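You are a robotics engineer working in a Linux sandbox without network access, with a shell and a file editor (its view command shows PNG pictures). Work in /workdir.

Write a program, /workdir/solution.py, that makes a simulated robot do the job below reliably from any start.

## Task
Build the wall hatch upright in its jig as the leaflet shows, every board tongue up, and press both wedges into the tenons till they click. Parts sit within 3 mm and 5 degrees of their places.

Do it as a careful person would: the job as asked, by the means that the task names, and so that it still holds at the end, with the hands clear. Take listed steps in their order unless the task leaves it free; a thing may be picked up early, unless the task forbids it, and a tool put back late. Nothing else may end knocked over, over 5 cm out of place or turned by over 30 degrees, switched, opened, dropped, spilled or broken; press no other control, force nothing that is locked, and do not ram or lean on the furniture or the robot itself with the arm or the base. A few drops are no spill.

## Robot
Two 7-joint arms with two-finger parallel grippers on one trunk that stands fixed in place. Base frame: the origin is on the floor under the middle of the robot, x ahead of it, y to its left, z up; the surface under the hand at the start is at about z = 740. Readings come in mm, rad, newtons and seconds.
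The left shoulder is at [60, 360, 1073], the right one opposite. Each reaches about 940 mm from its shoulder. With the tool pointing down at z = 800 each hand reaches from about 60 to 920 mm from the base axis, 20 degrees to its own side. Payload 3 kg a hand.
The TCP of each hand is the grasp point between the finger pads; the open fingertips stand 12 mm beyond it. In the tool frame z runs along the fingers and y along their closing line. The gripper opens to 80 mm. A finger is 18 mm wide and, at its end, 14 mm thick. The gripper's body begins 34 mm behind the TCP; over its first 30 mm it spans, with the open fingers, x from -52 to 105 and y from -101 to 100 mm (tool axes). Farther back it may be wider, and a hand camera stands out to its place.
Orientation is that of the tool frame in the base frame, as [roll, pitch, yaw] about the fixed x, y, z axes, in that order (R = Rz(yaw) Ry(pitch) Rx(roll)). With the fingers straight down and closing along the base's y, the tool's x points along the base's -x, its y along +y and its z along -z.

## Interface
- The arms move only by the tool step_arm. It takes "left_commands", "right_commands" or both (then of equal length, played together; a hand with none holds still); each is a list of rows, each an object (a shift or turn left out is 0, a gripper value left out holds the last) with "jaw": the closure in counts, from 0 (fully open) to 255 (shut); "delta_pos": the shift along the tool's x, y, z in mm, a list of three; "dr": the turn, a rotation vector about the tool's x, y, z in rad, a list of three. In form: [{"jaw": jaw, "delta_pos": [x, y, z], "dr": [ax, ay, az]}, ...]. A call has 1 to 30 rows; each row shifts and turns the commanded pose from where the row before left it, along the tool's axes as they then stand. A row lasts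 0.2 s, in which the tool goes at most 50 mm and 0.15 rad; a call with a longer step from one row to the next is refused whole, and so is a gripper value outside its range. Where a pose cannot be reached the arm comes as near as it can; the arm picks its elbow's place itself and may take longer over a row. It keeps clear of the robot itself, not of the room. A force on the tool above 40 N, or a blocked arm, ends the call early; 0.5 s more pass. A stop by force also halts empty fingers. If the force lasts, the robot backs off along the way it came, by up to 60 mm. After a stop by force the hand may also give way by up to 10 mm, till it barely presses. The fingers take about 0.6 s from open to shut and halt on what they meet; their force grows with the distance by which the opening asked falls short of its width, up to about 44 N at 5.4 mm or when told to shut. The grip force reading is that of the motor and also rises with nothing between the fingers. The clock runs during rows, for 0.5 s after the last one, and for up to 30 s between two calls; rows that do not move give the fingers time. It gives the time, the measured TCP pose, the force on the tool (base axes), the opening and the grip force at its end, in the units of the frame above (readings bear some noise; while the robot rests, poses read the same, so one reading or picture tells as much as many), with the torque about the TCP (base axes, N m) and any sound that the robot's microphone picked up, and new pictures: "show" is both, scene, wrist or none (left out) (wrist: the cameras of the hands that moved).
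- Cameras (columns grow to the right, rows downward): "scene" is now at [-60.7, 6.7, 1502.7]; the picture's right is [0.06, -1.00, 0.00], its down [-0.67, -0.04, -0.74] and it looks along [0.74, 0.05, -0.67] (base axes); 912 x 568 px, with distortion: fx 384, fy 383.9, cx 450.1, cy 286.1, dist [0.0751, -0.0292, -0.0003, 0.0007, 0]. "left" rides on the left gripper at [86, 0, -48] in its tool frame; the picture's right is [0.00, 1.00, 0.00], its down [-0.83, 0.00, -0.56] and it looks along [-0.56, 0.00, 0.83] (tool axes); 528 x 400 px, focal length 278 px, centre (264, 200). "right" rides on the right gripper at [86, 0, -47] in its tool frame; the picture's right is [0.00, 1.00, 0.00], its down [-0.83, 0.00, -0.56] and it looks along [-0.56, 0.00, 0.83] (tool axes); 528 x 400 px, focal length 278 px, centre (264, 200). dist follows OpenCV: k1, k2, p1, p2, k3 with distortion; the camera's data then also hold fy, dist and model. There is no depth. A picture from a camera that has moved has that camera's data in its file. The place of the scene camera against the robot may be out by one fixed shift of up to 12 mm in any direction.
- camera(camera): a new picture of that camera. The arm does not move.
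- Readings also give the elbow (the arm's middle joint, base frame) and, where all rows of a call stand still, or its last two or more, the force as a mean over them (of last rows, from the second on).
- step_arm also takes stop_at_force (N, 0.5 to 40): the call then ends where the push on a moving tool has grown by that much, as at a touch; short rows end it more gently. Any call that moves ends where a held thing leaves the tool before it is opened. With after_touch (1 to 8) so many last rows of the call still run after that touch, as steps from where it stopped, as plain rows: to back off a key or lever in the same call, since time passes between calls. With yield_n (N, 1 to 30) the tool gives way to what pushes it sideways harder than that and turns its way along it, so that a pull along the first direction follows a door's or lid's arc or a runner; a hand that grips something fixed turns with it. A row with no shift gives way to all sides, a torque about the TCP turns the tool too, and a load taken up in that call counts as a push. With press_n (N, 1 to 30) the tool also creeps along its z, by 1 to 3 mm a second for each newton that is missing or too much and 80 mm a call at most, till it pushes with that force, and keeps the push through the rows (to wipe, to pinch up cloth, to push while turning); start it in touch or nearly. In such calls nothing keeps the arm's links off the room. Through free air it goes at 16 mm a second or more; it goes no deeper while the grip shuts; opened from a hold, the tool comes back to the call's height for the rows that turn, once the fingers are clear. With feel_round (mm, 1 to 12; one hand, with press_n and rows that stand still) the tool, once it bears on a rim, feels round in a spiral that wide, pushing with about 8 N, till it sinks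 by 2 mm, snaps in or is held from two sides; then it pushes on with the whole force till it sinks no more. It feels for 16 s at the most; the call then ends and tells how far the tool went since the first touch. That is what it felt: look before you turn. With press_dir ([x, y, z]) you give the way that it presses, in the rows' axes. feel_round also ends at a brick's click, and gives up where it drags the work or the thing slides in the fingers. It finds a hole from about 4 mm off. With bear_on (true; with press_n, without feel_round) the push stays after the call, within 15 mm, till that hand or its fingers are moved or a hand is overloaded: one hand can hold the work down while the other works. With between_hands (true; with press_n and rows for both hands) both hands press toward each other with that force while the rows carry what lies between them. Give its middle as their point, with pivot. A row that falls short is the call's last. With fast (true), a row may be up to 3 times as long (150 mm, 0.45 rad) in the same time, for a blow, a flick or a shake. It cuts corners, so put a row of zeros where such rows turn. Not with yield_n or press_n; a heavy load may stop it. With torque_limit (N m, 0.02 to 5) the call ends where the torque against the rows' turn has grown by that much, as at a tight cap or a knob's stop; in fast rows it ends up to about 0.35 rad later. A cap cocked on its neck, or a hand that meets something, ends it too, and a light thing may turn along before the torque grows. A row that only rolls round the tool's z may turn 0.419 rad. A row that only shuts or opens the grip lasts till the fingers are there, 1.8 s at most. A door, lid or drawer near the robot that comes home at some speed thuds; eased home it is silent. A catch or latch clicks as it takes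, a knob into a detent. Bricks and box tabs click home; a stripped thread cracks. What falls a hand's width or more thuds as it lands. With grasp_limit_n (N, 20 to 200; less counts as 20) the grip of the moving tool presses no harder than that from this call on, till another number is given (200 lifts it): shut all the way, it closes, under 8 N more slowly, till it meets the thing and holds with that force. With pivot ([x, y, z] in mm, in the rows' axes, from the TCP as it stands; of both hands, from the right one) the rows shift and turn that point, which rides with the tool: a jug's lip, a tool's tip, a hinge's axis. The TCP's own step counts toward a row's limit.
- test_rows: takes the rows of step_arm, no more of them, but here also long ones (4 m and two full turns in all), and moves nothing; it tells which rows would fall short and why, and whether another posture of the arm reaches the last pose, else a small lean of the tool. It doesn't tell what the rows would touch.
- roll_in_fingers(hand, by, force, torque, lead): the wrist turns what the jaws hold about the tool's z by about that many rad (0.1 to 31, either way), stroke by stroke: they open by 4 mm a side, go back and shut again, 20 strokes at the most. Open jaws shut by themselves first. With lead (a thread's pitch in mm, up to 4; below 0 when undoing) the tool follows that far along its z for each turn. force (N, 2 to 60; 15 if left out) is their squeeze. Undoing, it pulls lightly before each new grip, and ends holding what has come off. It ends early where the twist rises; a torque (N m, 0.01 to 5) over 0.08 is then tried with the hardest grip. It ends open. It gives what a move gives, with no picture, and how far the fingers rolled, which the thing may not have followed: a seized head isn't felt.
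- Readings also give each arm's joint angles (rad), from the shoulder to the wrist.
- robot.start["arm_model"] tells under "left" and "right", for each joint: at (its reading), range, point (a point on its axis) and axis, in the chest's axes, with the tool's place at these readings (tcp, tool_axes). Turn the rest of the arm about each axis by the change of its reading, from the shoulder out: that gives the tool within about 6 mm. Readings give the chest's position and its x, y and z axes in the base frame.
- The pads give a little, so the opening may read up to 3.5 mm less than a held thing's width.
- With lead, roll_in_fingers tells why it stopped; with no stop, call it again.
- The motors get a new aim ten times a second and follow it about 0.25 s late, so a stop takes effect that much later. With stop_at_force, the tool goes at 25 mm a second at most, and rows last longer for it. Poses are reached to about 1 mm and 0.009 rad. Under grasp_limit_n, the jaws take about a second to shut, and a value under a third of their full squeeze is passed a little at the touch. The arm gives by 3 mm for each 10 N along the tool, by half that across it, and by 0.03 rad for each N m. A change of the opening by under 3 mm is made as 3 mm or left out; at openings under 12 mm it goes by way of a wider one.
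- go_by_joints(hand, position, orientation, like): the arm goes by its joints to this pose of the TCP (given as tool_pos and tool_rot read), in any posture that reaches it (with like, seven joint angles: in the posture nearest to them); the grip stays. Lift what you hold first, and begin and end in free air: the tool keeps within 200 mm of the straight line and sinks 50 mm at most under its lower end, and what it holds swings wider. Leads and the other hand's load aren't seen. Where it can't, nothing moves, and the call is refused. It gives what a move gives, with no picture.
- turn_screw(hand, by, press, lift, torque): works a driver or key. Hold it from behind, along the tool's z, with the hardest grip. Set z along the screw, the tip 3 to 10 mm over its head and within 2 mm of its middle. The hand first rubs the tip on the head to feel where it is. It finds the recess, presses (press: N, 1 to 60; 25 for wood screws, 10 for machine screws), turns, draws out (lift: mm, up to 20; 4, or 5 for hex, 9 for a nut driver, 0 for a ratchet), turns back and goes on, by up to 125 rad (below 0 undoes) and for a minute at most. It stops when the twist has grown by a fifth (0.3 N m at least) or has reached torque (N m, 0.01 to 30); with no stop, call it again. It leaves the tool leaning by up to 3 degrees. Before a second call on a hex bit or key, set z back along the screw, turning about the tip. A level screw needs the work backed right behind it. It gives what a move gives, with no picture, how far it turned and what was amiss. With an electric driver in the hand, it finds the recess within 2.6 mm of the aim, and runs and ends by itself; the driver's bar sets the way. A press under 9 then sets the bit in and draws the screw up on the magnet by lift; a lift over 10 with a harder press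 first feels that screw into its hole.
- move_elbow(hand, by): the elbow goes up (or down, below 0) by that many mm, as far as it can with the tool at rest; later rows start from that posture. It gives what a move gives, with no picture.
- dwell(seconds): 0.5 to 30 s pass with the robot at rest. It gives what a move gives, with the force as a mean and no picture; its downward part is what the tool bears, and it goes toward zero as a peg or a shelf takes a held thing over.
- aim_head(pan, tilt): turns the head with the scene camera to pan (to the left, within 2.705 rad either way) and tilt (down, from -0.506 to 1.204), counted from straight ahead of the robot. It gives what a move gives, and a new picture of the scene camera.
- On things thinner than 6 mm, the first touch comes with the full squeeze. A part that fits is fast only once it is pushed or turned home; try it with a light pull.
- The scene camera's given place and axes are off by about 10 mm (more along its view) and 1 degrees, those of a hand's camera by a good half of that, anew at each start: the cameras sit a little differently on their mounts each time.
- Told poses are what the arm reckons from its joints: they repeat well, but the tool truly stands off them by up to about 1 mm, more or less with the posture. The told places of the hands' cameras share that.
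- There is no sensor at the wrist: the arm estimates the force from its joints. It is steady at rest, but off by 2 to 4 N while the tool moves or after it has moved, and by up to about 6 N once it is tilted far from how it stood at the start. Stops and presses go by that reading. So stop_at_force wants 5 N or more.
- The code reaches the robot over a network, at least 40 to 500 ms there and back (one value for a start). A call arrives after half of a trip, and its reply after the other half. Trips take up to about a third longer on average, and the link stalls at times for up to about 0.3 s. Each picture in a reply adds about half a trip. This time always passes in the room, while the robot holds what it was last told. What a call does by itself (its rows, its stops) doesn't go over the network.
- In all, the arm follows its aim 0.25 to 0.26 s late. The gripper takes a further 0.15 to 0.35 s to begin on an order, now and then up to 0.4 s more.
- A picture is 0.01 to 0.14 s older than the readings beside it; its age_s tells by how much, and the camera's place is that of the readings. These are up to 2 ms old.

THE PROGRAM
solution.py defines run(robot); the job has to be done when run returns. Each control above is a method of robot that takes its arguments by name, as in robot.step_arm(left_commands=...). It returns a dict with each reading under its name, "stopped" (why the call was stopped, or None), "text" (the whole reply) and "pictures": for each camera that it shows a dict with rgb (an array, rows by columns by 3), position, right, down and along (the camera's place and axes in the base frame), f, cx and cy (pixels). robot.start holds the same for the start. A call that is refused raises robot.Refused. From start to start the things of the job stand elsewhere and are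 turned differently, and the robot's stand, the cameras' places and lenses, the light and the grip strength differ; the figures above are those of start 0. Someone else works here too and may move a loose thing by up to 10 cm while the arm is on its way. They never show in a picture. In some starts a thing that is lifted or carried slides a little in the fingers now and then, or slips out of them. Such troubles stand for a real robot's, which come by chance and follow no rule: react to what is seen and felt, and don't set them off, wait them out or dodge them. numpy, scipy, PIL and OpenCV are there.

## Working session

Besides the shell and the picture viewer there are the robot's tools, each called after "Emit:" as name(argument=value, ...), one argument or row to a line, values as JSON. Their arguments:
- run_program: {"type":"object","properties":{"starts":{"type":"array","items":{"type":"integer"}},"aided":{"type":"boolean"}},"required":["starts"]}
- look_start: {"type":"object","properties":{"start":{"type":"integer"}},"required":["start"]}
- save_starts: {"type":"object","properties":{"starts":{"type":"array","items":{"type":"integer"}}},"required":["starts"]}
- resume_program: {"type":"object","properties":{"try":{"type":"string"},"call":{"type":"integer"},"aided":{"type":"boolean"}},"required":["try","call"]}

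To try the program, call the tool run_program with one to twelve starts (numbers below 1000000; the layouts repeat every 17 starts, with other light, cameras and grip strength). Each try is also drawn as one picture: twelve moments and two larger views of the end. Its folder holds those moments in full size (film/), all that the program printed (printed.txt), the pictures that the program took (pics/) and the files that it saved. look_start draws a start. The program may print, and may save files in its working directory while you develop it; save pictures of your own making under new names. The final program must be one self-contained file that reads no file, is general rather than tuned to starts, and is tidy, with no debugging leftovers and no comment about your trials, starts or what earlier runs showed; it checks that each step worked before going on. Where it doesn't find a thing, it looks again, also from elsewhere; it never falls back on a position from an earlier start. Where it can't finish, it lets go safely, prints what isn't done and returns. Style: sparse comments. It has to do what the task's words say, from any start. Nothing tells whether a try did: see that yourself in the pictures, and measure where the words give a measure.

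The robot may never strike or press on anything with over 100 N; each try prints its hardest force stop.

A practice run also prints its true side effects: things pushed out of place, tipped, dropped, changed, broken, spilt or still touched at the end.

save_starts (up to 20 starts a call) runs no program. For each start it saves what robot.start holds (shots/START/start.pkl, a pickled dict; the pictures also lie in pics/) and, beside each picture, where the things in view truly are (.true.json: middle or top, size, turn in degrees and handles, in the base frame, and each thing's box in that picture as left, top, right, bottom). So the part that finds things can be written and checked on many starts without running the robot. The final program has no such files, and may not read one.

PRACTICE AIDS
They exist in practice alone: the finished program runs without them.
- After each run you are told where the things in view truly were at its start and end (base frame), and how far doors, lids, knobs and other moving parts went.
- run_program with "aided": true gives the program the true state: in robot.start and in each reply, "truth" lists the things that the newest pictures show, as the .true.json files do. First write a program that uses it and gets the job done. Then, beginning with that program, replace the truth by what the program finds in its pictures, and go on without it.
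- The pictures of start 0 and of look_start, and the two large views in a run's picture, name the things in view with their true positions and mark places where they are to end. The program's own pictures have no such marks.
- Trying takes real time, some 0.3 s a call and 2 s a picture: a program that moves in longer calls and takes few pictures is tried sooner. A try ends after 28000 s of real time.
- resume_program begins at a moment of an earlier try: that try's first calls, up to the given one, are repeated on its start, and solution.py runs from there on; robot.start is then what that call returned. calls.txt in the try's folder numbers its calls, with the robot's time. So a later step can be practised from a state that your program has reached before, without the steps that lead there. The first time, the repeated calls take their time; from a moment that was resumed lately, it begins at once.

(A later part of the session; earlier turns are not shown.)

```bash
cd /workdir && ls && wc -l src/* stub.py *.py && cat src/a_geo.py src/b_parts.py
```

```text
K0.pkl
ana.py
ba.pkl
ba1.py
ba2.py
ba3.py
build.sh
data.py
exp1.py
exp2.py
exp3.py
exp4.py
exp5.py
exp6.py
exp7.py
fake.py
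kin.py
lg.sh
lib0.py
lib1.py
lib2.py
meas.py
mont.py
mounts.pkl
mounts2.pkl
pics
runs
shots
show.py
simik.py
solution.py
src
start0
stub.py
t1.py
t2.py
t3.py
t4.py
t5.py
t6.py
tools.py
tracks.pkl
v
   106 src/a_geo.py
   159 src/b_parts.py
   156 src/c_arm.py
   138 src/d_fit.py
   215 src/e_plan.py
    67 src/f_move.py
   148 src/h_job.py
    83 stub.py
    35 ana.py
    23 ba1.py
    50 ba2.py
    48 ba3.py
    68 data.py
    32 exp1.py
    45 exp2.py
    35 exp3.py
    60 exp4.py
    19 exp5.py
    96 exp6.py
    13 exp7.py
    64 fake.py
    40 kin.py
    46 lib0.py
    63 lib1.py
    75 lib2.py
    26 meas.py
     9 mont.py
    15 show.py
    31 simik.py
    12 solution.py
    83 stub.py
    19 t1.py
    46 t2.py
    15 t3.py
    14 t4.py
     8 t5.py
    24 t6.py
    17 tools.py
  2203 total
"""Builds the wall hatch in its jig: rail, stiles, boards, top rail, wedges.

Poses are 4 x 4 matrices in mm. A box is the matrix that maps the cube [-1, 1]^3 onto it.
"""
import itertools

import cv2
import numpy as np
from numpy.linalg import inv, norm
from scipy.spatial.transform import Rotation

RANDOM = np.random.default_rng(0)
X, Y, Z = np.eye(3)


class Trouble(Exception):
    """A step did not work out."""


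class Lost(Trouble):
    """A part is not where it was thought to be."""

    def __init__(self, thing):
        super().__init__(f'lost track of a {thing.kind.name}')
        self.thing = thing


# ---------------------------------------------------------------- geometry

def frame(position=(0, 0, 0), axes=np.eye(3)):
    T = np.eye(4)
    T[:3, :3], T[:3, 3] = axes, position
    return T


def shift(x=0, y=0, z=0):
    return frame((x, y, z))


def turn(axis, degrees):
    return frame(axes=Rotation.from_rotvec(np.multiply(axis, degrees), degrees=True).as_matrix())


def twist(v):
    return frame(v[:3], Rotation.from_rotvec(v[3:]).as_matrix())


def unit(v):
    return v / (norm(v, axis=-1, keepdims=True) + 1e-9)


def aimed(position, z, y):
    z = unit(np.asarray(z, float))
    x = unit(np.cross(y, z))
    return frame(position, np.column_stack([x, np.cross(z, x), z]))


def carry(T, points):
    return points @ T[:3, :3].T + T[:3, 3]


def rotation_vector(R):
    sine = np.stack([R[..., 2, 1] - R[..., 1, 2], R[..., 0, 2] - R[..., 2, 0], R[..., 1, 0] - R[..., 0, 1]], -1) / 2
    cosine = (R[..., 0, 0] + R[..., 1, 1] + R[..., 2, 2] - 1) / 2
    return unit(sine) * np.arctan2(norm(sine, axis=-1), cosine)[..., None]


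def roll_pitch_yaw(T):
    yaw = np.arctan2(T[1, 0], T[0, 0])
    R = turn(Z, -np.degrees(yaw)) @ T
    return [float(a) for a in (np.arctan2(-R[1, 2], R[1, 1]), np.arctan2(-R[2, 0], R[0, 0]), yaw)]


def box(*spans):
    spans = np.array([s if np.ndim(s) else (-s, s) for s in spans], float)
    return frame(spans.mean(1), np.diag(np.ptp(spans, axis=1) / 2))


def clearance(moving, fixed, most=40.0):
    """Least gap between each set of moving boxes (..., k, 4, 4) and the fixed ones (m, 4, 4)."""
    sets = moving.reshape(-1, *moving.shape[-3:])
    least = np.full(len(sets), float(most))
    middle, half = sets[..., :3, 3], abs(sets[..., :3, :3]).sum(-1)
    for B in fixed:
        n, k = np.nonzero((abs(middle - B[:3, 3]) - half - abs(B[:3, :3]).sum(-1)).max(-1) < least[:, None])
        if not len(n):
            continue
        a, b = sets[n, k, :3, :3], B[:3, :3]
        ua, ub = unit(a.swapaxes(1, 2)), np.broadcast_to(unit(b.T), a.shape)
        axes = np.concatenate([ua, ub, unit(np.cross(ua[:, :, None], ub[:, None] + 1e-4)).reshape(-1, 9, 3)], 1)
        apart = abs(axes @ (middle[n, k] - B[:3, 3])[..., None])[..., 0]
        np.minimum.at(least, n, (apart - abs(axes @ a).sum(-1) - abs(axes @ b).sum(-1)).max(1))
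    return least.reshape(moving.shape[:-3])


def hidden(eye, points, boxes):
    """Which points the boxes hide from the eye."""
    result = np.zeros(len(points), bool)
    for B in inv(boxes):
        start = carry(B, eye)
        way = carry(B, points) - start + 1e-9
        a, b = (-1 - start) / way, (1 - start) / way
        enter, leave = np.minimum(a, b).max(1), np.maximum(a, b).min(1)
        result |= (enter < leave) & (enter < 1) & (enter > 0)
    return result


# ---------------------------------------------------------------- shapes

HAND = np.array([box(21, 101, (-62, -34)), box(32, 102, (-128, -62)), box((-52, -20), 24, (-84, -43)),
                 box((30, 80), 10, (-84, -58)), box((74, 105), 15, (-78, -38)),
                 box(44, 44, (-157, -100)), box((44, 90), 28, (-150, -104))])
FINGER = np.array([box(9, (0, 14), (-10, 12)), shift(0, 15, -19) @ turn(X, 40) @ box(10, 5, 12),
                   box(10.5, (10, 27), (-34, -23))])
EDGE_STEP = 1.5


def hand_boxes(opening):
    finger = shift(0, opening / 2) @ FINGER
    return np.concatenate([finger, turn(Z, 180) @ finger, HAND])


def block(*spans, bevel=0.0, on=None):
    """A convex solid as rows of (normal, offset). The bevel goes on the edges of the faces named in on."""
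    B = box(*spans)
    faces = [np.append(s * n, -s * n @ B[:3, 3] - B[i, i]) for i, n in enumerate((X, Y, Z)) for s in (-1, 1)]
    pairs = [(a, b) for a, b in itertools.combinations(faces, 2) if bevel and a[:3] @ b[:3] == 0]
    return np.array(faces + [(a + b + [0, 0, 0, bevel]) / 2 ** 0.5 for a, b in pairs
                             if on is None or max((a + b)[:3] @ np.transpose(on)) > 0])


def taper(x, y, z, bottom, top):
    """A block that narrows across y, from the width top to the width bottom."""
    slope = (top - bottom) / 2 / (z[1] - z[0])
    flanks = [np.array([0, s, -slope, slope * z[0] - bottom / 2 - s * y]) / np.hypot(1, slope) for s in (-1, 1)]
    return np.vstack([block(x, 1, z)[[0, 1, 4, 5]], flanks])


class Kind:
    """What one sort of thing looks like, the room it takes and where it can be gripped."""

    def __init__(self, name, hull, solids=(), cuts=(), flips=(0, 180)):
        self.name, self.hull, self.solids, self.cuts = name, np.array(hull), solids, cuts
        self.flips = [turn(Z, a) for a in flips]
        self.middle = self.hull[0, :3, 3]
        self.grips, self.widths, self.costs = np.zeros((0, 4, 4)), np.zeros(0), np.zeros(0)
        self.points, self.tangents, self.faces = self.trace_edges()

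    def contains(self, points):
        def within(bodies):
            return np.any([(points @ body[:, :3].T < -body[:, 3]).all(-1) for body in bodies], 0)
        return within(self.solids) & ~within(self.cuts) if self.cuts else within(self.solids)

    def trace_edges(self):
        """Points along the edges, with the direction and the two faces' normals at each."""
        planes = np.unique(np.concatenate([*self.solids, *(-cut for cut in self.cuts)]).round(6), axis=0)
        steps, found = (np.arange(-120, 180) + 0.43) * EDGE_STEP, {}
        for a, b in itertools.combinations(planes, 2):
            tangent = np.cross(a[:3], b[:3])
            if norm(tangent) > 0.1:
                tangent = unit(tangent) * np.sign(tangent @ [1, 2, 4])
                dual = inv([a[:3], b[:3], tangent])
                points = dual @ [-a[3], -b[3], 0] + steps[:, None] * tangent
                around = np.array([[-1, -1, 0], [-1, 1, 0], [1, -1, 0], [1, 1, 0]]) @ dual.T * 0.02
                solid = self.contains(points[:, None] + around)
                for point in points[solid[:, 0] & ~solid[:, 3] & (solid[:, 1] == solid[:, 2])]:
                    found.setdefault((*point.round(2), *tangent.round(2)), (point, tangent, (a[:3], b[:3])))
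        return [np.array(column) for column in zip(*found.values())]

    def add_grips(self, face, approach, closing, width, depths, leans, spots=(0,), cost=0.0):
        """Grips from one face: at spots along it, leaning about the closing line, camera to either side."""
        along = np.cross(approach, closing)
        rows = list(itertools.product(enumerate(depths), both(leans), both(spots), (1, -1)))
        grips = np.array([aimed(face + along * spot + approach * depth, approach, closing * side) @ turn(Y, lean)
                          for (_, depth), lean, spot, side in rows])
        costs = np.array([cost + 0.5 * rank + abs(lean) / 100 + (spot / 70) ** 2 for (rank, _), lean, spot, _ in rows])
        free = clearance(grips[:, None] @ HAND, self.hull) > 3.5
        self.grips = np.concatenate([self.grips, grips[free]])
        self.widths = np.append(self.widths, [width] * free.sum())
        self.costs = np.append(self.costs, costs[free])


def both(values):
    return sorted({s * v for v in values for s in (1, -1)})


RAIL_HEIGHT, BOARD_HEIGHT, TONGUE, STILE_BODY = 34, 36, 5.5, 217
MORTISE_Y, TENON_Y, FOOT, HEAD = 116, -4, 30, 34


def make_rail(name, tongued):
    tongue = (1.75, 94, (RAIL_HEIGHT, RAIL_HEIGHT + TONGUE))
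    body = (13, 140, (0, RAIL_HEIGHT))
    cuts = [block(7.4, (y - 10.4, y + 10.4), (-1, 35)) for y in (MORTISE_Y, -MORTISE_Y)]
    if tongued:
        kind = Kind(name, [box(*body), box(*tongue)], [block(*body), block(*tongue)], cuts)
    else:
        kind = Kind(name, [box(*body)], [block(*body)], cuts + [block(2.5, 106, (-1, 6))])
    leans, spots, height = (0, 10, 20, 30), (0, 25, 50, 80), RAIL_HEIGHT + TONGUE * tongued
    kind.add_grips(Z * RAIL_HEIGHT, -Z, X, 26, (11, 4), leans, spots)
    kind.add_grips(Z * 0, Z, X, 26, (11,), leans, spots)
    for s in (X, -X):
        kind.add_grips(s * 13 + Z * height / 2, -s, Z, height, (9.5,), leans, spots)
    return kind


def make_stile():
    body, tenon = (13, 17, (0, STILE_BODY)), (7, (TENON_Y - 10, TENON_Y + 10), (-FOOT, STILE_BODY + HEAD))
    top = STILE_BODY + HEAD
    kind = Kind('stile', [box(*body), box(*tenon)], [block(*body), block(*tenon, bevel=2, on=(Z, -Z))],
                [block(6.7, (9, 18), (-1, STILE_BODY + 1)), taper(8, TENON_Y, (top - 20, top + 1), 2, 7.2)], (0,))
    leans, spots = (0, 10, 20, 35), (0, 25, 50)
    for s in (X, -X):
        kind.add_grips(s * 13 + kind.middle, -s, Y, 34, (10.5, 4), leans, spots)
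    for s in (Y, -Y):
        kind.add_grips(s * 17 + kind.middle, -s, X, 26, (14,), leans, spots)
    kind.add_grips(Y * TENON_Y + Z * top, -Z, X, 14, (18,), (0, 10), cost=0.5)
    return kind


def make_board(name, slotted):
    body, tongue = (6, 102, (0, BOARD_HEIGHT)), (1.75, 102, (BOARD_HEIGHT, BOARD_HEIGHT + TONGUE))
    kind = Kind(name, [box(*body), box(*tongue)], [block(*body, bevel=1.5), block(*tongue)], [block(2.5, 103, (-1, 6))])
    height = BOARD_HEIGHT + TONGUE
    spots = (0, 6, 12, 18, 25, 40)
    kind.add_grips(Z * BOARD_HEIGHT, -Z, X, 12, (9,), (0, 10, 15, 20), spots)
    kind.add_grips(Z * BOARD_HEIGHT, -Z, X, 12, (18,), (0, 5, 10), spots, cost=0.2)
    kind.add_grips(Z * BOARD_HEIGHT, -Z, X, 12, (9,), (0, 20), (80,))
    kind.add_grips(Z * 0, Z, X, 12, (12,), (0, 20), (0, 40, 80))
    for s in (X, -X):
        kind.add_grips(s * 6 + Z * height / 2, -s, Z, height, (-1.5, -4), (0, 20), (0, 40, 65, 88))
    return kind


def make_wedge():
    kind = Kind('wedge', [box(6.5, 4, (0, 38))], [taper(6.5, 0, (0, 38), 2, 8)])
    kind.add_grips(Z * 38, -Z, X, 13, (0,), (0, 10, 20))
    return kind


def make_jig():
    walls = [(x, y, (0, 24)) for x in ((13.5, 31.5), (-31.5, -13.5)) for y in ((50, 130), (-130, -50))]
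    stops = [(19, y, (0, 20)) for y in ((141, 153), (-153, -141))]
    plate = (49, 163.5, (-12, 0))
    return Kind('jig', [box(*plate)] + [box(*b) for b in walls + stops],
                [block(*plate, bevel=1, on=(Z,))] + [block(*b, bevel=2, on=(Z,)) for b in walls + stops])


JIG, STILE, WEDGE = make_jig(), make_stile(), make_wedge()
TONGUED_RAIL, GROOVED_RAIL = make_rail('tongued rail', True), make_rail('grooved rail', False)
PALE_BOARD, SLOTTED_BOARD = make_board('pale board', False), make_board('slotted board', True)


class Thing:
    def __init__(self, kind, pose):
        self.kind, self.pose = kind, pose

    @property
    def boxes(self):
        return self.pose @ self.kind.hull

    @property
    def middle(self):
        return carry(self.pose, self.kind.middle)
```

```bash
cd /workdir && cat src/c_arm.py src/d_fit.py
```

```text
# ---------------------------------------------------------------- arms

REST = np.array([0.2, 0.5, 0.0, 1.7, 0.0, 1.0, -0.8])
STIFF = np.array([0.5, 1.0, 0.7, 0.3, 0.25, 0.3, 0.05])
STRETCHED = 0.52


class Chain:
    """Kinematics and rough shape of one arm."""

    def __init__(self, start, name):
        model = start['arm_model'][name]
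        chest = frame(start['chest position'], np.transpose(start['chest axes']))
        self.side = 1 if name == 'left' else -1
        self.zero = np.array(model['at'])
        self.low, self.high = np.transpose(model['range']).copy()
        self.low[3] = STRETCHED
        self.points = p = carry(chest, np.array(model['point']))
        self.axes = a = unit(np.array(model['axis']) @ chest[:3, :3].T)
        self.tool = chest @ aimed(model['tcp'], model['tool_axes'][2], model['tool_axes'][1])
        self.screws = np.zeros((7, 4, 4))
        self.screws[:, :3, :3] = np.cross(np.eye(3), a[:, None])
        self.screws[:, :3, 3] = np.cross(p, a)
        elbow_axis, wrist_axis = (v * np.sign(v @ Y) * -self.side for v in (a[3], a[5]))
        forearm = aimed(p[5], a[4] * np.sign(a[4] @ (p[5] - p[3])), wrist_axis)
        wrist = aimed(p[5], self.tool[:3, 2], wrist_axis)
        out = np.sign(wrist[:3, 0] @ (p[6] - p[5]))
        self.links = np.array([aimed(p[1], p[3] - p[1], elbow_axis) @ box(75, 110, (0, 390)),
                               forearm @ box(62, 62, (-400, -150)), forearm @ box(55, (-50, 125), (-190, 48)),
                               wrist @ box(sorted([-48 * out, 132 * out]), (-44, 50), (-82, 51))])
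        self.link_joints = [2, 4, 4, 5]
        self.stock = np.clip(RANDOM.normal(REST, [0.6, 0.45, 0.5, 0.6, 1.6, 0.6, 1.8], (40000, 7)), self.low, self.high)
        self.stock_keys = self.key(self.reach(self.stock))

    @staticmethod
    def key(T):
        return np.concatenate([T[:, :3, 3] / 250, T[:, :3, 0] * 0.7, T[:, :3, 2] * 1.3], 1).astype(np.float32)

    def frames(self, q):
        angle = (q - self.zero)[..., None, None]
        steps = np.eye(4) + np.sin(angle) * self.screws + (1 - np.cos(angle)) * (self.screws @ self.screws)
        for i in range(1, 7):
            steps[..., i, :, :] = steps[..., i - 1, :, :] @ steps[..., i, :, :]
        return steps

    def reach(self, q):
        return self.frames(q)[..., 6, :, :] @ self.tool

    def boxes(self, q, on_tool, tool=None):
        frames = self.frames(q)
        tool = frames[..., 6, :, :] @ self.tool if tool is None else tool
        return np.concatenate([tool[..., None, :, :] @ on_tool, frames[..., self.link_joints, :, :] @ self.links], -3)

    def strain(self, q):
        room = np.minimum(q - self.low, self.high - q)
        return ((q - REST) ** 2 @ STIFF) * 0.3 + (np.maximum(0.35 - room, 0) ** 2).sum(-1) * 12

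    def solve(self, goals, q, rounds, ease=0.0):
        """Least-motion inverse kinematics, as the arm does it; with ease it also relaxes the posture."""
        for i in range(rounds + 1):
            frames = self.frames(q)
            tool = frames[:, 6] @ self.tool
            error = np.concatenate([goals[:, :3, 3] - tool[:, :3, 3],
                                    300 * rotation_vector(goals[:, :3, :3] @ tool[:, :3, :3].swapaxes(1, 2))], 1)
            if i == rounds:
                return q, norm(error, axis=1) < 0.5
            axes = (frames[..., :3, :3] @ self.axes[..., None])[..., 0]
            arms = tool[:, None, :3, 3] - (frames[..., :3, :3] @ self.points[..., None])[..., 0] - frames[..., :3, 3]
            J = np.concatenate([np.cross(axes, arms), 300 * axes], 2)
            wish = (REST - q) * STIFF + 3 * (np.maximum(self.low + 0.35 - q, 0) - np.maximum(q + 0.35 - self.high, 0))
            wish = wish * (ease if i < rounds - 5 else 0)
            rest = error[..., None] - J.swapaxes(1, 2) @ wish[..., None]
            step = wish + (J @ np.linalg.solve(J.swapaxes(1, 2) @ J + 10 * np.eye(6), rest))[..., 0]
            q = np.clip(q + step / np.maximum(1, abs(step).max(1, keepdims=True) / 0.4), self.low, self.high)

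    def postures(self, goals, seeds=4):
        """A few relaxed postures for each tool pose: (n, seeds, 7), and which of them reach it."""
        nearness = 2 * self.key(goals) @ self.stock_keys.T - (self.stock_keys ** 2).sum(1)
        q = self.stock[np.argpartition(-nearness, seeds, axis=1)[:, :seeds]].reshape(-1, 7)
        q, good = self.solve(np.repeat(goals, seeds, 0), q, 22, ease=0.25)
        return q.reshape(-1, seeds, 7), good.reshape(-1, seeds)

    def within_reach(self, T):
        shoulder, elbow, wrist = self.points[[1, 3, 5]]
        length = norm(elbow - shoulder) + norm(wrist - elbow)
        at_tool, seen = carry(inv(self.tool), wrist), (inv(T) @ np.append(shoulder, 1))[..., :3]
        return np.hypot(norm(seen[..., :2], axis=-1) - norm(at_tool[:2]), seen[..., 2] - at_tool[2]) < length


class Arm(Chain):
    """One arm's state and its plain moves."""

    def __init__(self, robot, name):
        super().__init__(robot.start, name)
        self.robot, self.name = robot, name
        self.load = self.grip = self.other = None
        self.read(robot.start)
        self.aim = self.pose
        picture = robot.start['pictures'][name]
        self.mount = inv(self.pose) @ aimed(picture['position'], picture['along'], picture['down'])

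    def read(self, reply):
        position, angles, joints, self.width = (reply[f'{self.name}_{key}']
                                                for key in ('tool_pos', 'tool_rot', 'joint angles', 'width'))
        self.q, self.pose = np.array(joints), frame(position, Rotation.from_euler('xyz', angles).as_matrix())
        if self.load:
            self.load.pose = self.pose @ inv(self.grip)

    def hold(self, thing):
        self.load, self.grip = thing, inv(thing.pose) @ self.pose

    @property
    def on_tool(self):
        hand = hand_boxes(self.width)
        return np.concatenate([hand, inv(self.grip) @ self.load.kind.hull]) if self.load else hand

    @property
    def body(self):
        return self.boxes(self.q, hand_boxes(self.width), self.pose)

    def call(self, control, aim, **arguments):
        try:
            self.reply = reply = control(**arguments)
        except self.robot.Refused as refusal:
            raise Trouble(f'a move of the {self.name} arm was refused: {refusal}') from None
        self.read(reply)
        self.other.read(reply)
        arrived = not reply['stopped'] and not any('out of reach' in key for key in reply)
        self.aim = aim if arrived else self.pose
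        for arm in (self, self.other):
            if arm.load and arm.width < 2:
                lost, arm.load = arm.load, None
                raise Lost(lost)
        return arrived

    def slide(self, *poses, stride=25, **options):
        """Straight moves of the tool; tells whether it arrived."""
        rows = []
        for A, B in itertools.pairwise([self.aim, *poses]):
            way, spin = B[:3, 3] - A[:3, 3], rotation_vector(A[:3, :3].T @ B[:3, :3])
            n = int(1 + max(norm(way) / stride, norm(spin) / 0.1))
            for i in range(n):
                axes = A[:3, :3] @ Rotation.from_rotvec(spin * i / n).as_matrix()
                rows.append({'delta_pos': (way @ axes / n).tolist(), 'dr': (spin / n).tolist()})
        return self.call(self.robot.step_arm, poses[-1], **{f'{self.name}_commands': rows + [{}]}, **options)

    def jaws(self, opening):
        rows = [{'jaw': round(255 * (1 - min(opening, 80) / 80))}]
        self.call(self.robot.step_arm, self.aim, **{f'{self.name}_commands': rows})

    def swing(self, q, pose):
        if not self.call(self.robot.go_by_joints, pose, hand=self.name, position=pose[:3, 3].tolist(),
                         orientation=roll_pitch_yaw(pose), like=q.tolist()):
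            raise Trouble(f'the {self.name} arm was stopped on its way')


# ---------------------------------------------------------------- fitting shapes to pictures

CONTRASTS = np.float32([[0.33, 1.5, 0], [0.33, -1.5, 0.7], [0.33, 0, -0.7]])


class View:
    """One picture and the camera's pose for it."""

    def __init__(self, picture, pose, blockers):
        self.pose, self.blockers, self.rgb = pose, blockers, picture['rgb']
        self.focal, self.centre = picture['f'], np.array([picture['cx'], picture['cy']]) - 0.5
        self.size = np.array(self.rgb.shape[1::-1])
        self.smooth = cv2.GaussianBlur(self.rgb.astype(np.float32), (0, 0), 0.6) + 20

    def project(self, points):
        seen = carry(inv(self.pose), points)
        pixels = seen[..., :2] / np.maximum(seen[..., 2:], 1) * self.focal + self.centre
        return pixels, (seen[..., 2] > 12) & (abs(pixels - self.size / 2) < self.size / 2 - 3).all(-1)

    def rays(self, pixels):
        return np.append((pixels - self.centre) / self.focal, np.ones_like(pixels[..., :1]), -1) @ self.pose[:3, :3].T

    def outline(self, thing, others, spacing=5.0):
        """Visible edge points of a thing: places, pixels, normals in the picture, and pixels moved per mm."""
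        kind, eye = thing.kind, self.pose[:3, 3]
        points = carry(thing.pose, kind.points)
        pixels, shown = self.project(points)
        steps = self.project(points + EDGE_STEP * kind.tangents @ thing.pose[:3, :3].T)[0] - pixels
        n = np.nonzero(shown & (np.diff(np.cumsum(norm(steps, axis=1) * shown) // spacing, prepend=0) > 0))[0]
        toward = unit(carry(inv(thing.pose), eye) - kind.points[n])
        n = n[~kind.contains(kind.points[n, None] + toward[:, None] * np.geomspace(0.3, 200, 22)[:, None]).any(1)]
        blockers = np.concatenate([self.blockers] + [t.boxes for t in others if t is not thing])
        n = n[~hidden(eye, points[n] + 2 * unit(eye - points[n]), blockers)]
        normals, depths = unit(steps[n, ::-1] * [1, -1]), (points[n] - eye) @ self.pose[:3, 2]
        slopes = np.column_stack([normals * self.focal, -(normals * (pixels[n] - self.centre)).sum(1)]) / depths[:, None]
        return points[n], pixels[n], normals, slopes @ self.pose[:3, :3].T

    def edges_near(self, pixels, normals, reach):
        """Offsets along the normals and strengths of the few clearest edges."""
        offsets = np.arange(-2 * reach - 2, 2 * reach + 3) / 2
        across = pixels[:, None] + offsets[:, None] * normals[:, None]
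        profiles = sum(sample(self.smooth, across + k * normals[:, None, ::-1] * [1, -1]) for k in (-3, -1.5, 0, 1.5, 3))
        slope = norm((profiles[:, 2:] - profiles[:, :-2]) / cv2.blur(profiles, (13, 1))[:, 1:-1] @ CONTRASTS, axis=2)
        before, here, after = slope[:, :-2], slope[:, 1:-1], slope[:, 2:]
        places = offsets[2:-2] + 0.25 * (after - before) / np.maximum(2 * here - before - after, 1e-6)
        strengths = edge_strength(here) * ((here > before) & (here >= after))
        best = np.argsort(-strengths, axis=1)[:, :2 + reach // 4]
        return np.take_along_axis(places.clip(-99, 99), best, 1), np.take_along_axis(strengths, best, 1)


def sample(image, pixels):
    return cv2.remap(image, pixels.astype(np.float32), None, cv2.INTER_LINEAR, borderMode=cv2.BORDER_REPLICATE)


def edge_strength(slope):
    excess = np.maximum(slope - 0.012, 0)
    return excess / (excess + 0.05)


class Doubt:
    """An unknown move shared by some things or views: its spread in mm and degrees, in a frame for each."""

    def __init__(self, spread, *owners):
        self.spread = np.append(np.broadcast_to(spread[0], 3), np.radians(np.broadcast_to(spread[1], 3)))
        self.frames = dict(owners)


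MISS, HIT, BLUR = 0.35, 5.0, 0.7


def agreement(moves, places, strengths, blur):
    """How likely each edge found in the picture is the expected one, and the gaps to them."""
    gaps = places - moves[..., None]
    return HIT * BLUR / blur * strengths * np.exp(-0.5 * (gaps / blur) ** 2), gaps


def settle(J, places, strengths, at, tries):
    """The best values of the unknowns, in units of their spreads, where J tells how they move the edges from at."""
    J, places, strengths = (v.astype(np.float32) for v in (J, places, strengths))
    reach = np.float32(abs(places[strengths > 0]).max(initial=1))
    wide = BLUR + np.minimum(norm(J, axis=1), reach / 2)[:, None] / 4

    def merit(z, blur, rows=slice(None)):
        odds = agreement((z - at).astype(np.float32) @ J[rows].T, places[rows], strengths[rows], blur[rows])[0]
        return np.log(MISS + odds.sum(-1)).mean(-1) * len(J) / 4 - 0.5 * (z ** 2).sum(-1)

    z = at[None]
    if tries > 1:
        drawn = RANDOM.normal(size=(60 * tries, len(at))) * RANDOM.uniform(0.2, 1.3, (60 * tries, 1))
        z = np.vstack([at, drawn[np.argsort(-merit(drawn, wide, slice(0, None, 1 + len(J) // 250)))[:tries]]])
    for share in np.linspace(1, -0.4, 14).clip(0):
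        blur = BLUR * (wide / BLUR) ** np.float32(share)
        odds, gaps = agreement((z - at).astype(np.float32) @ J.T, places, strengths, blur)
        weights = odds / (MISS + odds.sum(-1, keepdims=True)) / (2 * blur ** 2)
        normal = (J.T * weights.sum(-1)[:, None]) @ J + np.eye(len(at))
        z = z + np.linalg.solve(normal, ((weights * gaps).sum(-1) @ J - z)[..., None])[..., 0]
    return z[merit(z, np.full_like(wide, BLUR)).argmax()]


def fit(views, things, doubts, others=(), tries=24):
    """Moves things and views within their doubts, so that the things' edges fall on those in the pictures."""
    before = {owner: owner.pose for doubt in doubts for owner in doubt.frames}
    z = np.zeros(6 * len(doubts))
    for reach in ((36, 6, 3) if tries else (4, 3)):
        rows = []
        for view, thing in itertools.product(views, things):
            points, pixels, normals, slopes = view.outline(thing, {*things, *others}, 9 if reach > 6 else 5)
            J = np.zeros((len(points), len(doubts), 6))
            for (i, doubt), (owner, sign) in itertools.product(enumerate(doubts), ((thing, 1), (view, -1))):
                if owner in doubt.frames:
                    F = doubt.frames[owner]
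                    push = sign * slopes @ F[:3, :3]
                    J[:, i] += np.hstack([push, np.cross(carry(inv(F), points), push)]) * doubt.spread
            if len(points):
                rows.append((view, pixels, normals, J.reshape(len(J), -1)))
        if not rows:
            return
        J = np.concatenate([row[3] for row in rows])
        near = int(min(reach, 3 + 2.5 * np.percentile(norm(J, axis=1), 90)))
        places, strengths = map(np.concatenate, zip(*(view.edges_near(pixels, normals, near) for view, pixels, normals, _ in rows)))
        z = settle(J, places, strengths, z, tries if reach > 6 else 1)
        for owner, pose in before.items():
            owner.pose = pose
        for doubt, values in zip(doubts, z.reshape(-1, 6)):
            for owner, F in doubt.frames.items():
                owner.pose = F @ twist(values * doubt.spread) @ inv(F) @ owner.pose


def evidence(views, thing, others=()):
    """Log odds, for each visible edge point of a thing, that the pictures show an edge there."""
    odds = [np.zeros(0)]
    for view in views:
        _, pixels, normals, _ = view.outline(thing, others)
        if len(pixels):
            odds.append(np.log(MISS + agreement(np.zeros(len(pixels)), *view.edges_near(pixels, normals, 3), BLUR)[0].sum(1)))
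    return np.concatenate(odds)
```

```bash
cd /workdir && cat src/e_plan.py src/f_move.py
```

```text
# ---------------------------------------------------------------- planning

BACK = 1025
HOVER, SLACK, HANDOVER_COST = 55, 9, 4.0


def line(A, B, spacing=16):
    """Poses from just after A to B, which differ by a shift."""
    n = int(1 + norm(B[:3, 3] - A[:3, 3]) / spacing)
    return [A + (B - A) * (i + 1) / n for i in range(n)]


def swept(boxes, distance):
    """The tool's boxes, stretched over a move back along its axis."""
    half = abs(boxes[..., :3, :3]).sum(-1) + Z * distance / 2
    result = np.zeros_like(boxes)
    result[..., [0, 1, 2], [0, 1, 2]], result[..., 3] = half, boxes[..., 3] - np.append(Z * distance / 2, 0)
    return result


def hands_for(widths):
    shapes = {w: hand_boxes(w + SLACK) for w in set(widths)}
    return np.array([shapes[w] for w in widths])


def tilted(tools, degrees):
    """Tool poses tipped out of the closing plane, so that the wrist comes nearer to the robot."""
    axes = unit(np.cross(tools[..., :3, 1], Z))
    axes *= np.where(axes[..., 1:2] > 0, -1, 1)
    result = tools.copy()
    result[..., :3, :3] = Rotation.from_rotvec(axes * degrees, degrees=True).as_matrix() @ tools[..., :3, :3]
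    return result


def way_out(tools, rise):
    """Where the open hand goes from a placed part: up, or back if it came from the side."""
    result = tools.copy()
    result[..., :3, 3] += np.where(tools[..., 2, 2, None] < -0.6, Z * rise, -45 * tools[..., :3, 2])
    return result


class Seat:
    """A place in the hatch. The part goes from a staging point to above its place, then down by depth."""

    def __init__(self, name, kind, place, depth, supports, staging=(0, 0, 14), falls=(0,)):
        self.name, self.kind, self.place, self.depth, self.supports = name, kind, place, depth, supports
        self.staging, self.falls = np.array(staging), falls

    def path(self, flip, fall):
        goal = self.place() @ flip
        above = shift(0, 0, self.depth + 4) @ goal
        staging = shift(*self.staging) @ above
        return np.array([staging] + line(staging, above) + line(above, shift(0, 0, fall) @ goal))


class Planner:
    """Finds grips, postures and free ways among the things on the bench."""

    def __init__(self, robot):
        self.arms = left, right = Arm(robot, 'left'), Arm(robot, 'right')
        left.other, right.other = right, left
        self.things, self.fixtures = [], []
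        self.table, self.front = 740.0, 600.0

    def obstacles(self, *but):
        bench = [box((self.front - 80, 1300), 900, (self.table - 700, self.table)),
                 box((BACK, 1300), 900, (self.table, self.table + 270)), box((BACK + 130, 1300), 900, (0, 2000))]
        return np.concatenate([bench + self.fixtures] + [t.boxes for t in self.things if t not in but])

    @staticmethod
    def rate(arm, paths, on_tool, fixed, least=1.0, ample=7.0):
        """Cost and starting posture for each straight tool path (n, m, 4, 4); infinite where it can't be done."""
        costs, starts = np.full(len(paths), np.inf), np.zeros((len(paths), 7))
        on_tool = np.broadcast_to(on_tool, (len(paths), *on_tool.shape[-3:]))
        n = np.nonzero(arm.within_reach(paths).all(1))[0]
        room = np.full(len(paths), ample)
        for step in paths.swapaxes(0, 1)[::-1]:
            if len(n):
                room[n] = np.minimum(room[n], clearance(step[n, None] @ on_tool[n], fixed, ample))
                n = n[room[n] > least]
        if not len(n):
            return costs, starts
        first, good = arm.postures(paths[n, 0])
        n, first = np.repeat(n, good.shape[1])[good.ravel()], first[good]
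        q, strain, room = first, arm.strain(first), room[n]
        for step in paths.swapaxes(0, 1):
            if len(n):
                q, good = arm.solve(step[n], q, 4)
                room = np.minimum(room, clearance(arm.boxes(q, HAND[:0]), fixed, ample))
                strain = np.maximum(strain, arm.strain(q))
                n, first, q, strain, room = (v[good & (room > least)] for v in (n, first, q, strain, room))
        total = strain + (1 - room / ample) + 0.02 * norm(first - arm.q, axis=1)
        order = np.argsort(-total)
        costs[n[order]], starts[n[order]] = total[order], first[order]
        return costs, starts

    def rate_picks(self, arm, part, tilt, least):
        tools = tilted(part.pose @ part.kind.grips, tilt)
        n = np.nonzero(tools[:, 2, 2] < -0.55)[0]
        paths = np.stack([shift(0, 0, h) @ tools[n] for h in np.linspace(HOVER, 0, 4)], 1)
        costs, starts = np.full(len(tools), np.inf), np.zeros((len(tools), 7))
        costs[n], starts[n] = self.rate(arm, paths, hands_for(part.kind.widths[n] + tilt / 2), self.obstacles(part), least)
        return costs, starts

    def rate_placings(self, arm, part, seat, grips, widths):
        """For each grip the best way to the seat: cost, starting posture and (flip, fall)."""
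        ways, results = list(itertools.product(part.kind.flips, seat.falls)), []
        for flip, fall in ways:
            paths = seat.path(flip, fall) @ grips[:, None]
            if not fall:
                paths = np.concatenate([paths, way_out(paths[:, -1:], 0)], 1)
            costs, starts = self.rate(arm, paths, hands_for(widths), self.obstacles(part))
            results.append((costs + fall / 40, starts))
        costs, starts = (np.array(v) for v in zip(*results))
        best = costs.argmin(0)
        return costs.min(0), starts[best, np.arange(len(grips))], [ways[i] for i in best]

    @staticmethod
    def room_beside(kind, grip, width):
        """Cost of each of a kind's grips for its nearness to a hand that already holds the part."""
        gap = clearance(kind.grips[:, None] @ swept(hands_for(kind.widths), HOVER),
                        grip @ swept(hand_boxes(width + SLACK), HOVER), 25.0)
        return np.where(gap > 6, 1 - gap / 25, np.inf)

    def costs_to_go(self, seats, part):
        """Yields what each grip of each arm costs from there on, allowing one more handover each time."""
        kind = part.kind
        costs = {arm: kind.costs + np.min([self.rate_placings(arm, part, seat, kind.grips, kind.widths)[0]
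                                           for seat in seats], 0) for arm in self.arms}
        for _ in range(3):
            yield costs
            before, costs = costs, dict(costs)
            for arm in self.arms:
                takers = before[arm.other]
                for i in np.argsort(takers + RANDOM.exponential(0.7, len(takers)))[:12]:
                    if np.isfinite(takers[i]):
                        beside = self.room_beside(kind, kind.grips[i], kind.widths[i])
                        costs[arm] = np.minimum(costs[arm], kind.costs + beside + takers[i] + HANDOVER_COST)

    def plan_pick(self, parts, seats):
        """The best of (part, arm, number of the grip, tilt, posture above it)."""
        for tilt, least in ((0, 1.0), (7, 1.0), (11, 1.0), (15, 1.0), (0, -3.0), (22, -3.0)):
            picks = {(part, arm): self.rate_picks(arm, part, tilt, least) for part in parts for arm in self.arms}
            if all(np.isinf(costs).all() for costs, _ in picks.values()):
                continue
            for to_go in self.costs_to_go(seats, parts[0]):
                part, arm = min(picks, key=lambda k: (picks[k][0] + to_go[k[1]]).min())
                costs = picks[part, arm][0] + to_go[arm]
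                if np.isfinite(costs.min()):
                    return part, arm, costs.argmin(), tilt, picks[part, arm][1][costs.argmin()]
        raise Trouble(f'no way to take a {parts[0].kind.name} to its place')

    def plan_handover(self, giver, seats):
        """The part's pose in the air, the number of the taker's grip, and both arms' postures."""
        part, kind, taker = giver.load, giver.load.kind, giver.other
        beside, fixed = self.room_beside(kind, giver.grip, giver.width), self.obstacles(part)
        poses = np.tile(np.eye(4), (1500, 1, 1))
        poses[:, :3, :3] = Rotation.random(len(poses), RANDOM).as_matrix()
        middles = RANDOM.uniform([self.front + 20, -90, self.table + 130], [self.front + 110, 90, self.table + 300], (len(poses), 3))
        poses[:, :3, 3] = middles - poses[:, :3, :3] @ kind.middle
        poses = poses[clearance(poses[:, None] @ kind.hull, fixed) > 30]
        backs = np.array([shift(0, 0, -d) for d in np.linspace(0, HOVER, 3)])
        poses = poses[(poses @ giver.grip)[:, 2, 2] < 0.2]
        giving, q_giver = self.rate(giver, (poses @ giver.grip)[:, None] @ backs, hand_boxes(giver.width), fixed, 15, 30)
        for to_go in self.costs_to_go(seats, part):
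            costs = to_go[taker] + beside
            for i in np.argsort(costs)[:min(6, np.isfinite(costs).sum())]:
                taking, q_taker = self.rate(taker, (poses @ kind.grips[i])[:, None] @ backs[::-1], hand_boxes(60), fixed, 15, 30)
                total = giving + taking
                for n in np.argsort(total)[:min(10, np.isfinite(total).sum())]:
                    if clearance(taker.boxes(q_taker[n], HAND), giver.boxes(q_giver[n], HAND)) > 25:
                        return poses[n], i, q_giver[n], q_taker[n]
        raise Trouble(f'no way to pass the {kind.name} to the other hand')

    def plan_route(self, arm, goal):
        """Postures from here to the goal, with free straight ways in joint space between them."""
        fixed, on_tool = np.concatenate([self.obstacles(arm.load), arm.other.body]), arm.on_tool
        ends = np.array([arm.q, goal])

        def room(q):
            gap = clearance(arm.boxes(q, on_tool), fixed, 25.0)
            if arm.load:
                middle = arm.reach(q) @ inv(arm.grip) @ np.append(arm.load.kind.middle, 1)
                gap = np.minimum(gap, middle[:, 0] - self.front + 25)
            return gap

        def length(a, b):
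            return norm((a - b) * [1, 1, 0.7, 0.7, 0.4, 0.4, 0.2], axis=-1)

        def free(a, b):
            a, b = np.broadcast_arrays(a, b)
            n, steps = np.arange(len(a)), int(4 + 45 * length(a, b).max(initial=0))
            for shares in np.array_split(RANDOM.permutation(steps + 1) / steps, 6):
                q = a[n, None] + shares[:, None] * (b - a)[n, None]
                needed = np.minimum(22, (tight + 35 * length(q[:, :, None], ends)).min(2))
                n = n[(room(q.reshape(-1, 7)).reshape(needed.shape) > needed).all(1)]
            return n

        tight = np.minimum(room(ends), 14) - 1.5
        if len(free(ends[:1], ends[1:])):
            return ends
        for spread in (0.25, 0.4, 0.6, 0.3, 0.8):
            blend = np.clip(RANDOM.uniform(-0.4, 1.4, (240, 1)), 0, 1)
            vias = arm.q + blend * (goal - arm.q) + spread * RANDOM.uniform(0.3, 1, (240, 1)) * RANDOM.normal(size=(240, 7))
            vias = np.clip(vias, arm.low + 0.1, arm.high - 0.1)
            vias = vias[room(vias) > 22]
            first, last = vias[free(arm.q, vias)], vias[free(goal, vias)]
            a, b = np.repeat(first, len(last), 0), np.tile(last, (len(first), 1))
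            order = np.argsort(length(arm.q, a) + length(a, b) + length(b, goal) + 0.2 * (a != b).any(1))[:600]
            for batch in np.array_split(order, 10):
                for i in batch[free(a[batch], b[batch])]:
                    return np.array([arm.q, a[i], b[i], goal])
        return None


class Mover(Planner):
    """Carries out planned moves."""

    def travel(self, arm, q, pose):
        self.make_room(arm, q)
        route = self.plan_route(arm, q)
        if route is None and not arm.other.load:
            self.park(arm.other)
            route = self.plan_route(arm, q)
        if route is None:
            raise Trouble(f'no free way for the {arm.name} arm')
        stops = []
        for a, b in itertools.pairwise(route):
            stops += list(np.linspace(a, b, 1 + int(np.ceil((abs(b - a) * [1, 1, 1, 1, 0.6, 0.6, 0.4]).max() / 0.8)))[1:])
        for stop in stops[:-1]:
            arm.swing(stop, arm.reach(stop))
        arm.swing(q, pose)

    def make_room(self, arm, q):
        if not arm.other.load and clearance(arm.boxes(q, arm.on_tool), arm.other.body, 60) < 35:
            self.park(arm.other)

    def visit(self, arm, poses):
        """Goes to the easiest of some tool poses."""
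        costs, starts = self.rate(arm, poses[:, None], arm.on_tool, self.obstacles(arm.load), 20, 40)
        if np.isinf(costs.min()):
            raise Trouble(f'the {arm.name} arm can not get there')
        self.travel(arm, starts[costs.argmin()], poses[costs.argmin()])

    def park(self, arm):
        pose = aimed((self.front - 110, 430 * arm.side, self.table + 330), -Z, Y)
        if norm(arm.pose - pose) > 5:
            costs, starts = self.rate(arm, pose[None, None], arm.on_tool, self.obstacles(arm.load))
            route = self.plan_route(arm, starts[0])
            if route is not None:
                self.travel(arm, starts[0], pose)

    def face(self, arm, target, swing, rise, distance, rolls=(0, 180)):
        """Aims the arm's camera at a point; swing counts from the robot's side of it toward the arm's side."""
        way = carry(turn(Z, -swing * arm.side) @ turn(Y, rise), -X)
        self.visit(arm, np.array([aimed(target + distance * way, -way, -Z) @ turn(Z, roll) @ inv(arm.mount) for roll in rolls]))

    def post(self, arm, points, keep_clear=HAND[:0], near=200, shun=None):
        """Takes the arm to where its camera sees most of the points from close by, if possible not from the point shun."""
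        middle, n = points.mean(0), 400
        swing, rise = np.radians(RANDOM.uniform([-30, 12], [85, 75], (n, 2))).T
        ways = np.column_stack([-np.cos(swing) * np.cos(rise), arm.side * np.sin(swing) * np.cos(rise), np.sin(rise)])
        distances = near + RANDOM.uniform(0, 15, n) ** 2
        cameras = np.array([aimed(middle + distance * way, -way, -Z) @ turn(Z, RANDOM.choice([0, 0, 90, 180, 180, 270]))
                            @ turn(X, RANDOM.uniform(-15, 5)) for way, distance in zip(ways, distances)])
        tools = cameras @ inv(arm.mount)
        costs, starts = self.rate(arm, tools[:, None], hand_boxes(80), np.concatenate([self.obstacles(), keep_clear]), 20, 40)
        in_view = np.concatenate([arm.other.body] + [t.boxes for t in self.things])
        for i in np.nonzero(np.isfinite(costs))[0]:
            eye, seen = cameras[i, :3, 3], carry(inv(cameras[i]), points)
            clear = (abs(seen[:, :2]) < seen[:, 2:] * [0.85, 0.62]).all(1)
            clear &= ~hidden(eye, points + 3 * unit(eye - points), np.concatenate([in_view, tools[i] @ hand_boxes(80)[:6]]))
            costs[i] = 0.15 * costs[i] - 4 * clear.mean() + distances[i] / 200
            if shun is not None:
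                costs[i] += 4 * ways[i] @ unit(shun - middle)
        if np.isinf(costs.min()):
            raise Trouble(f'the {arm.name} camera can not get a view')
        if arm.width < 75:
            arm.jaws(80)
        self.travel(arm, starts[costs.argmin()], tools[costs.argmin()])
```

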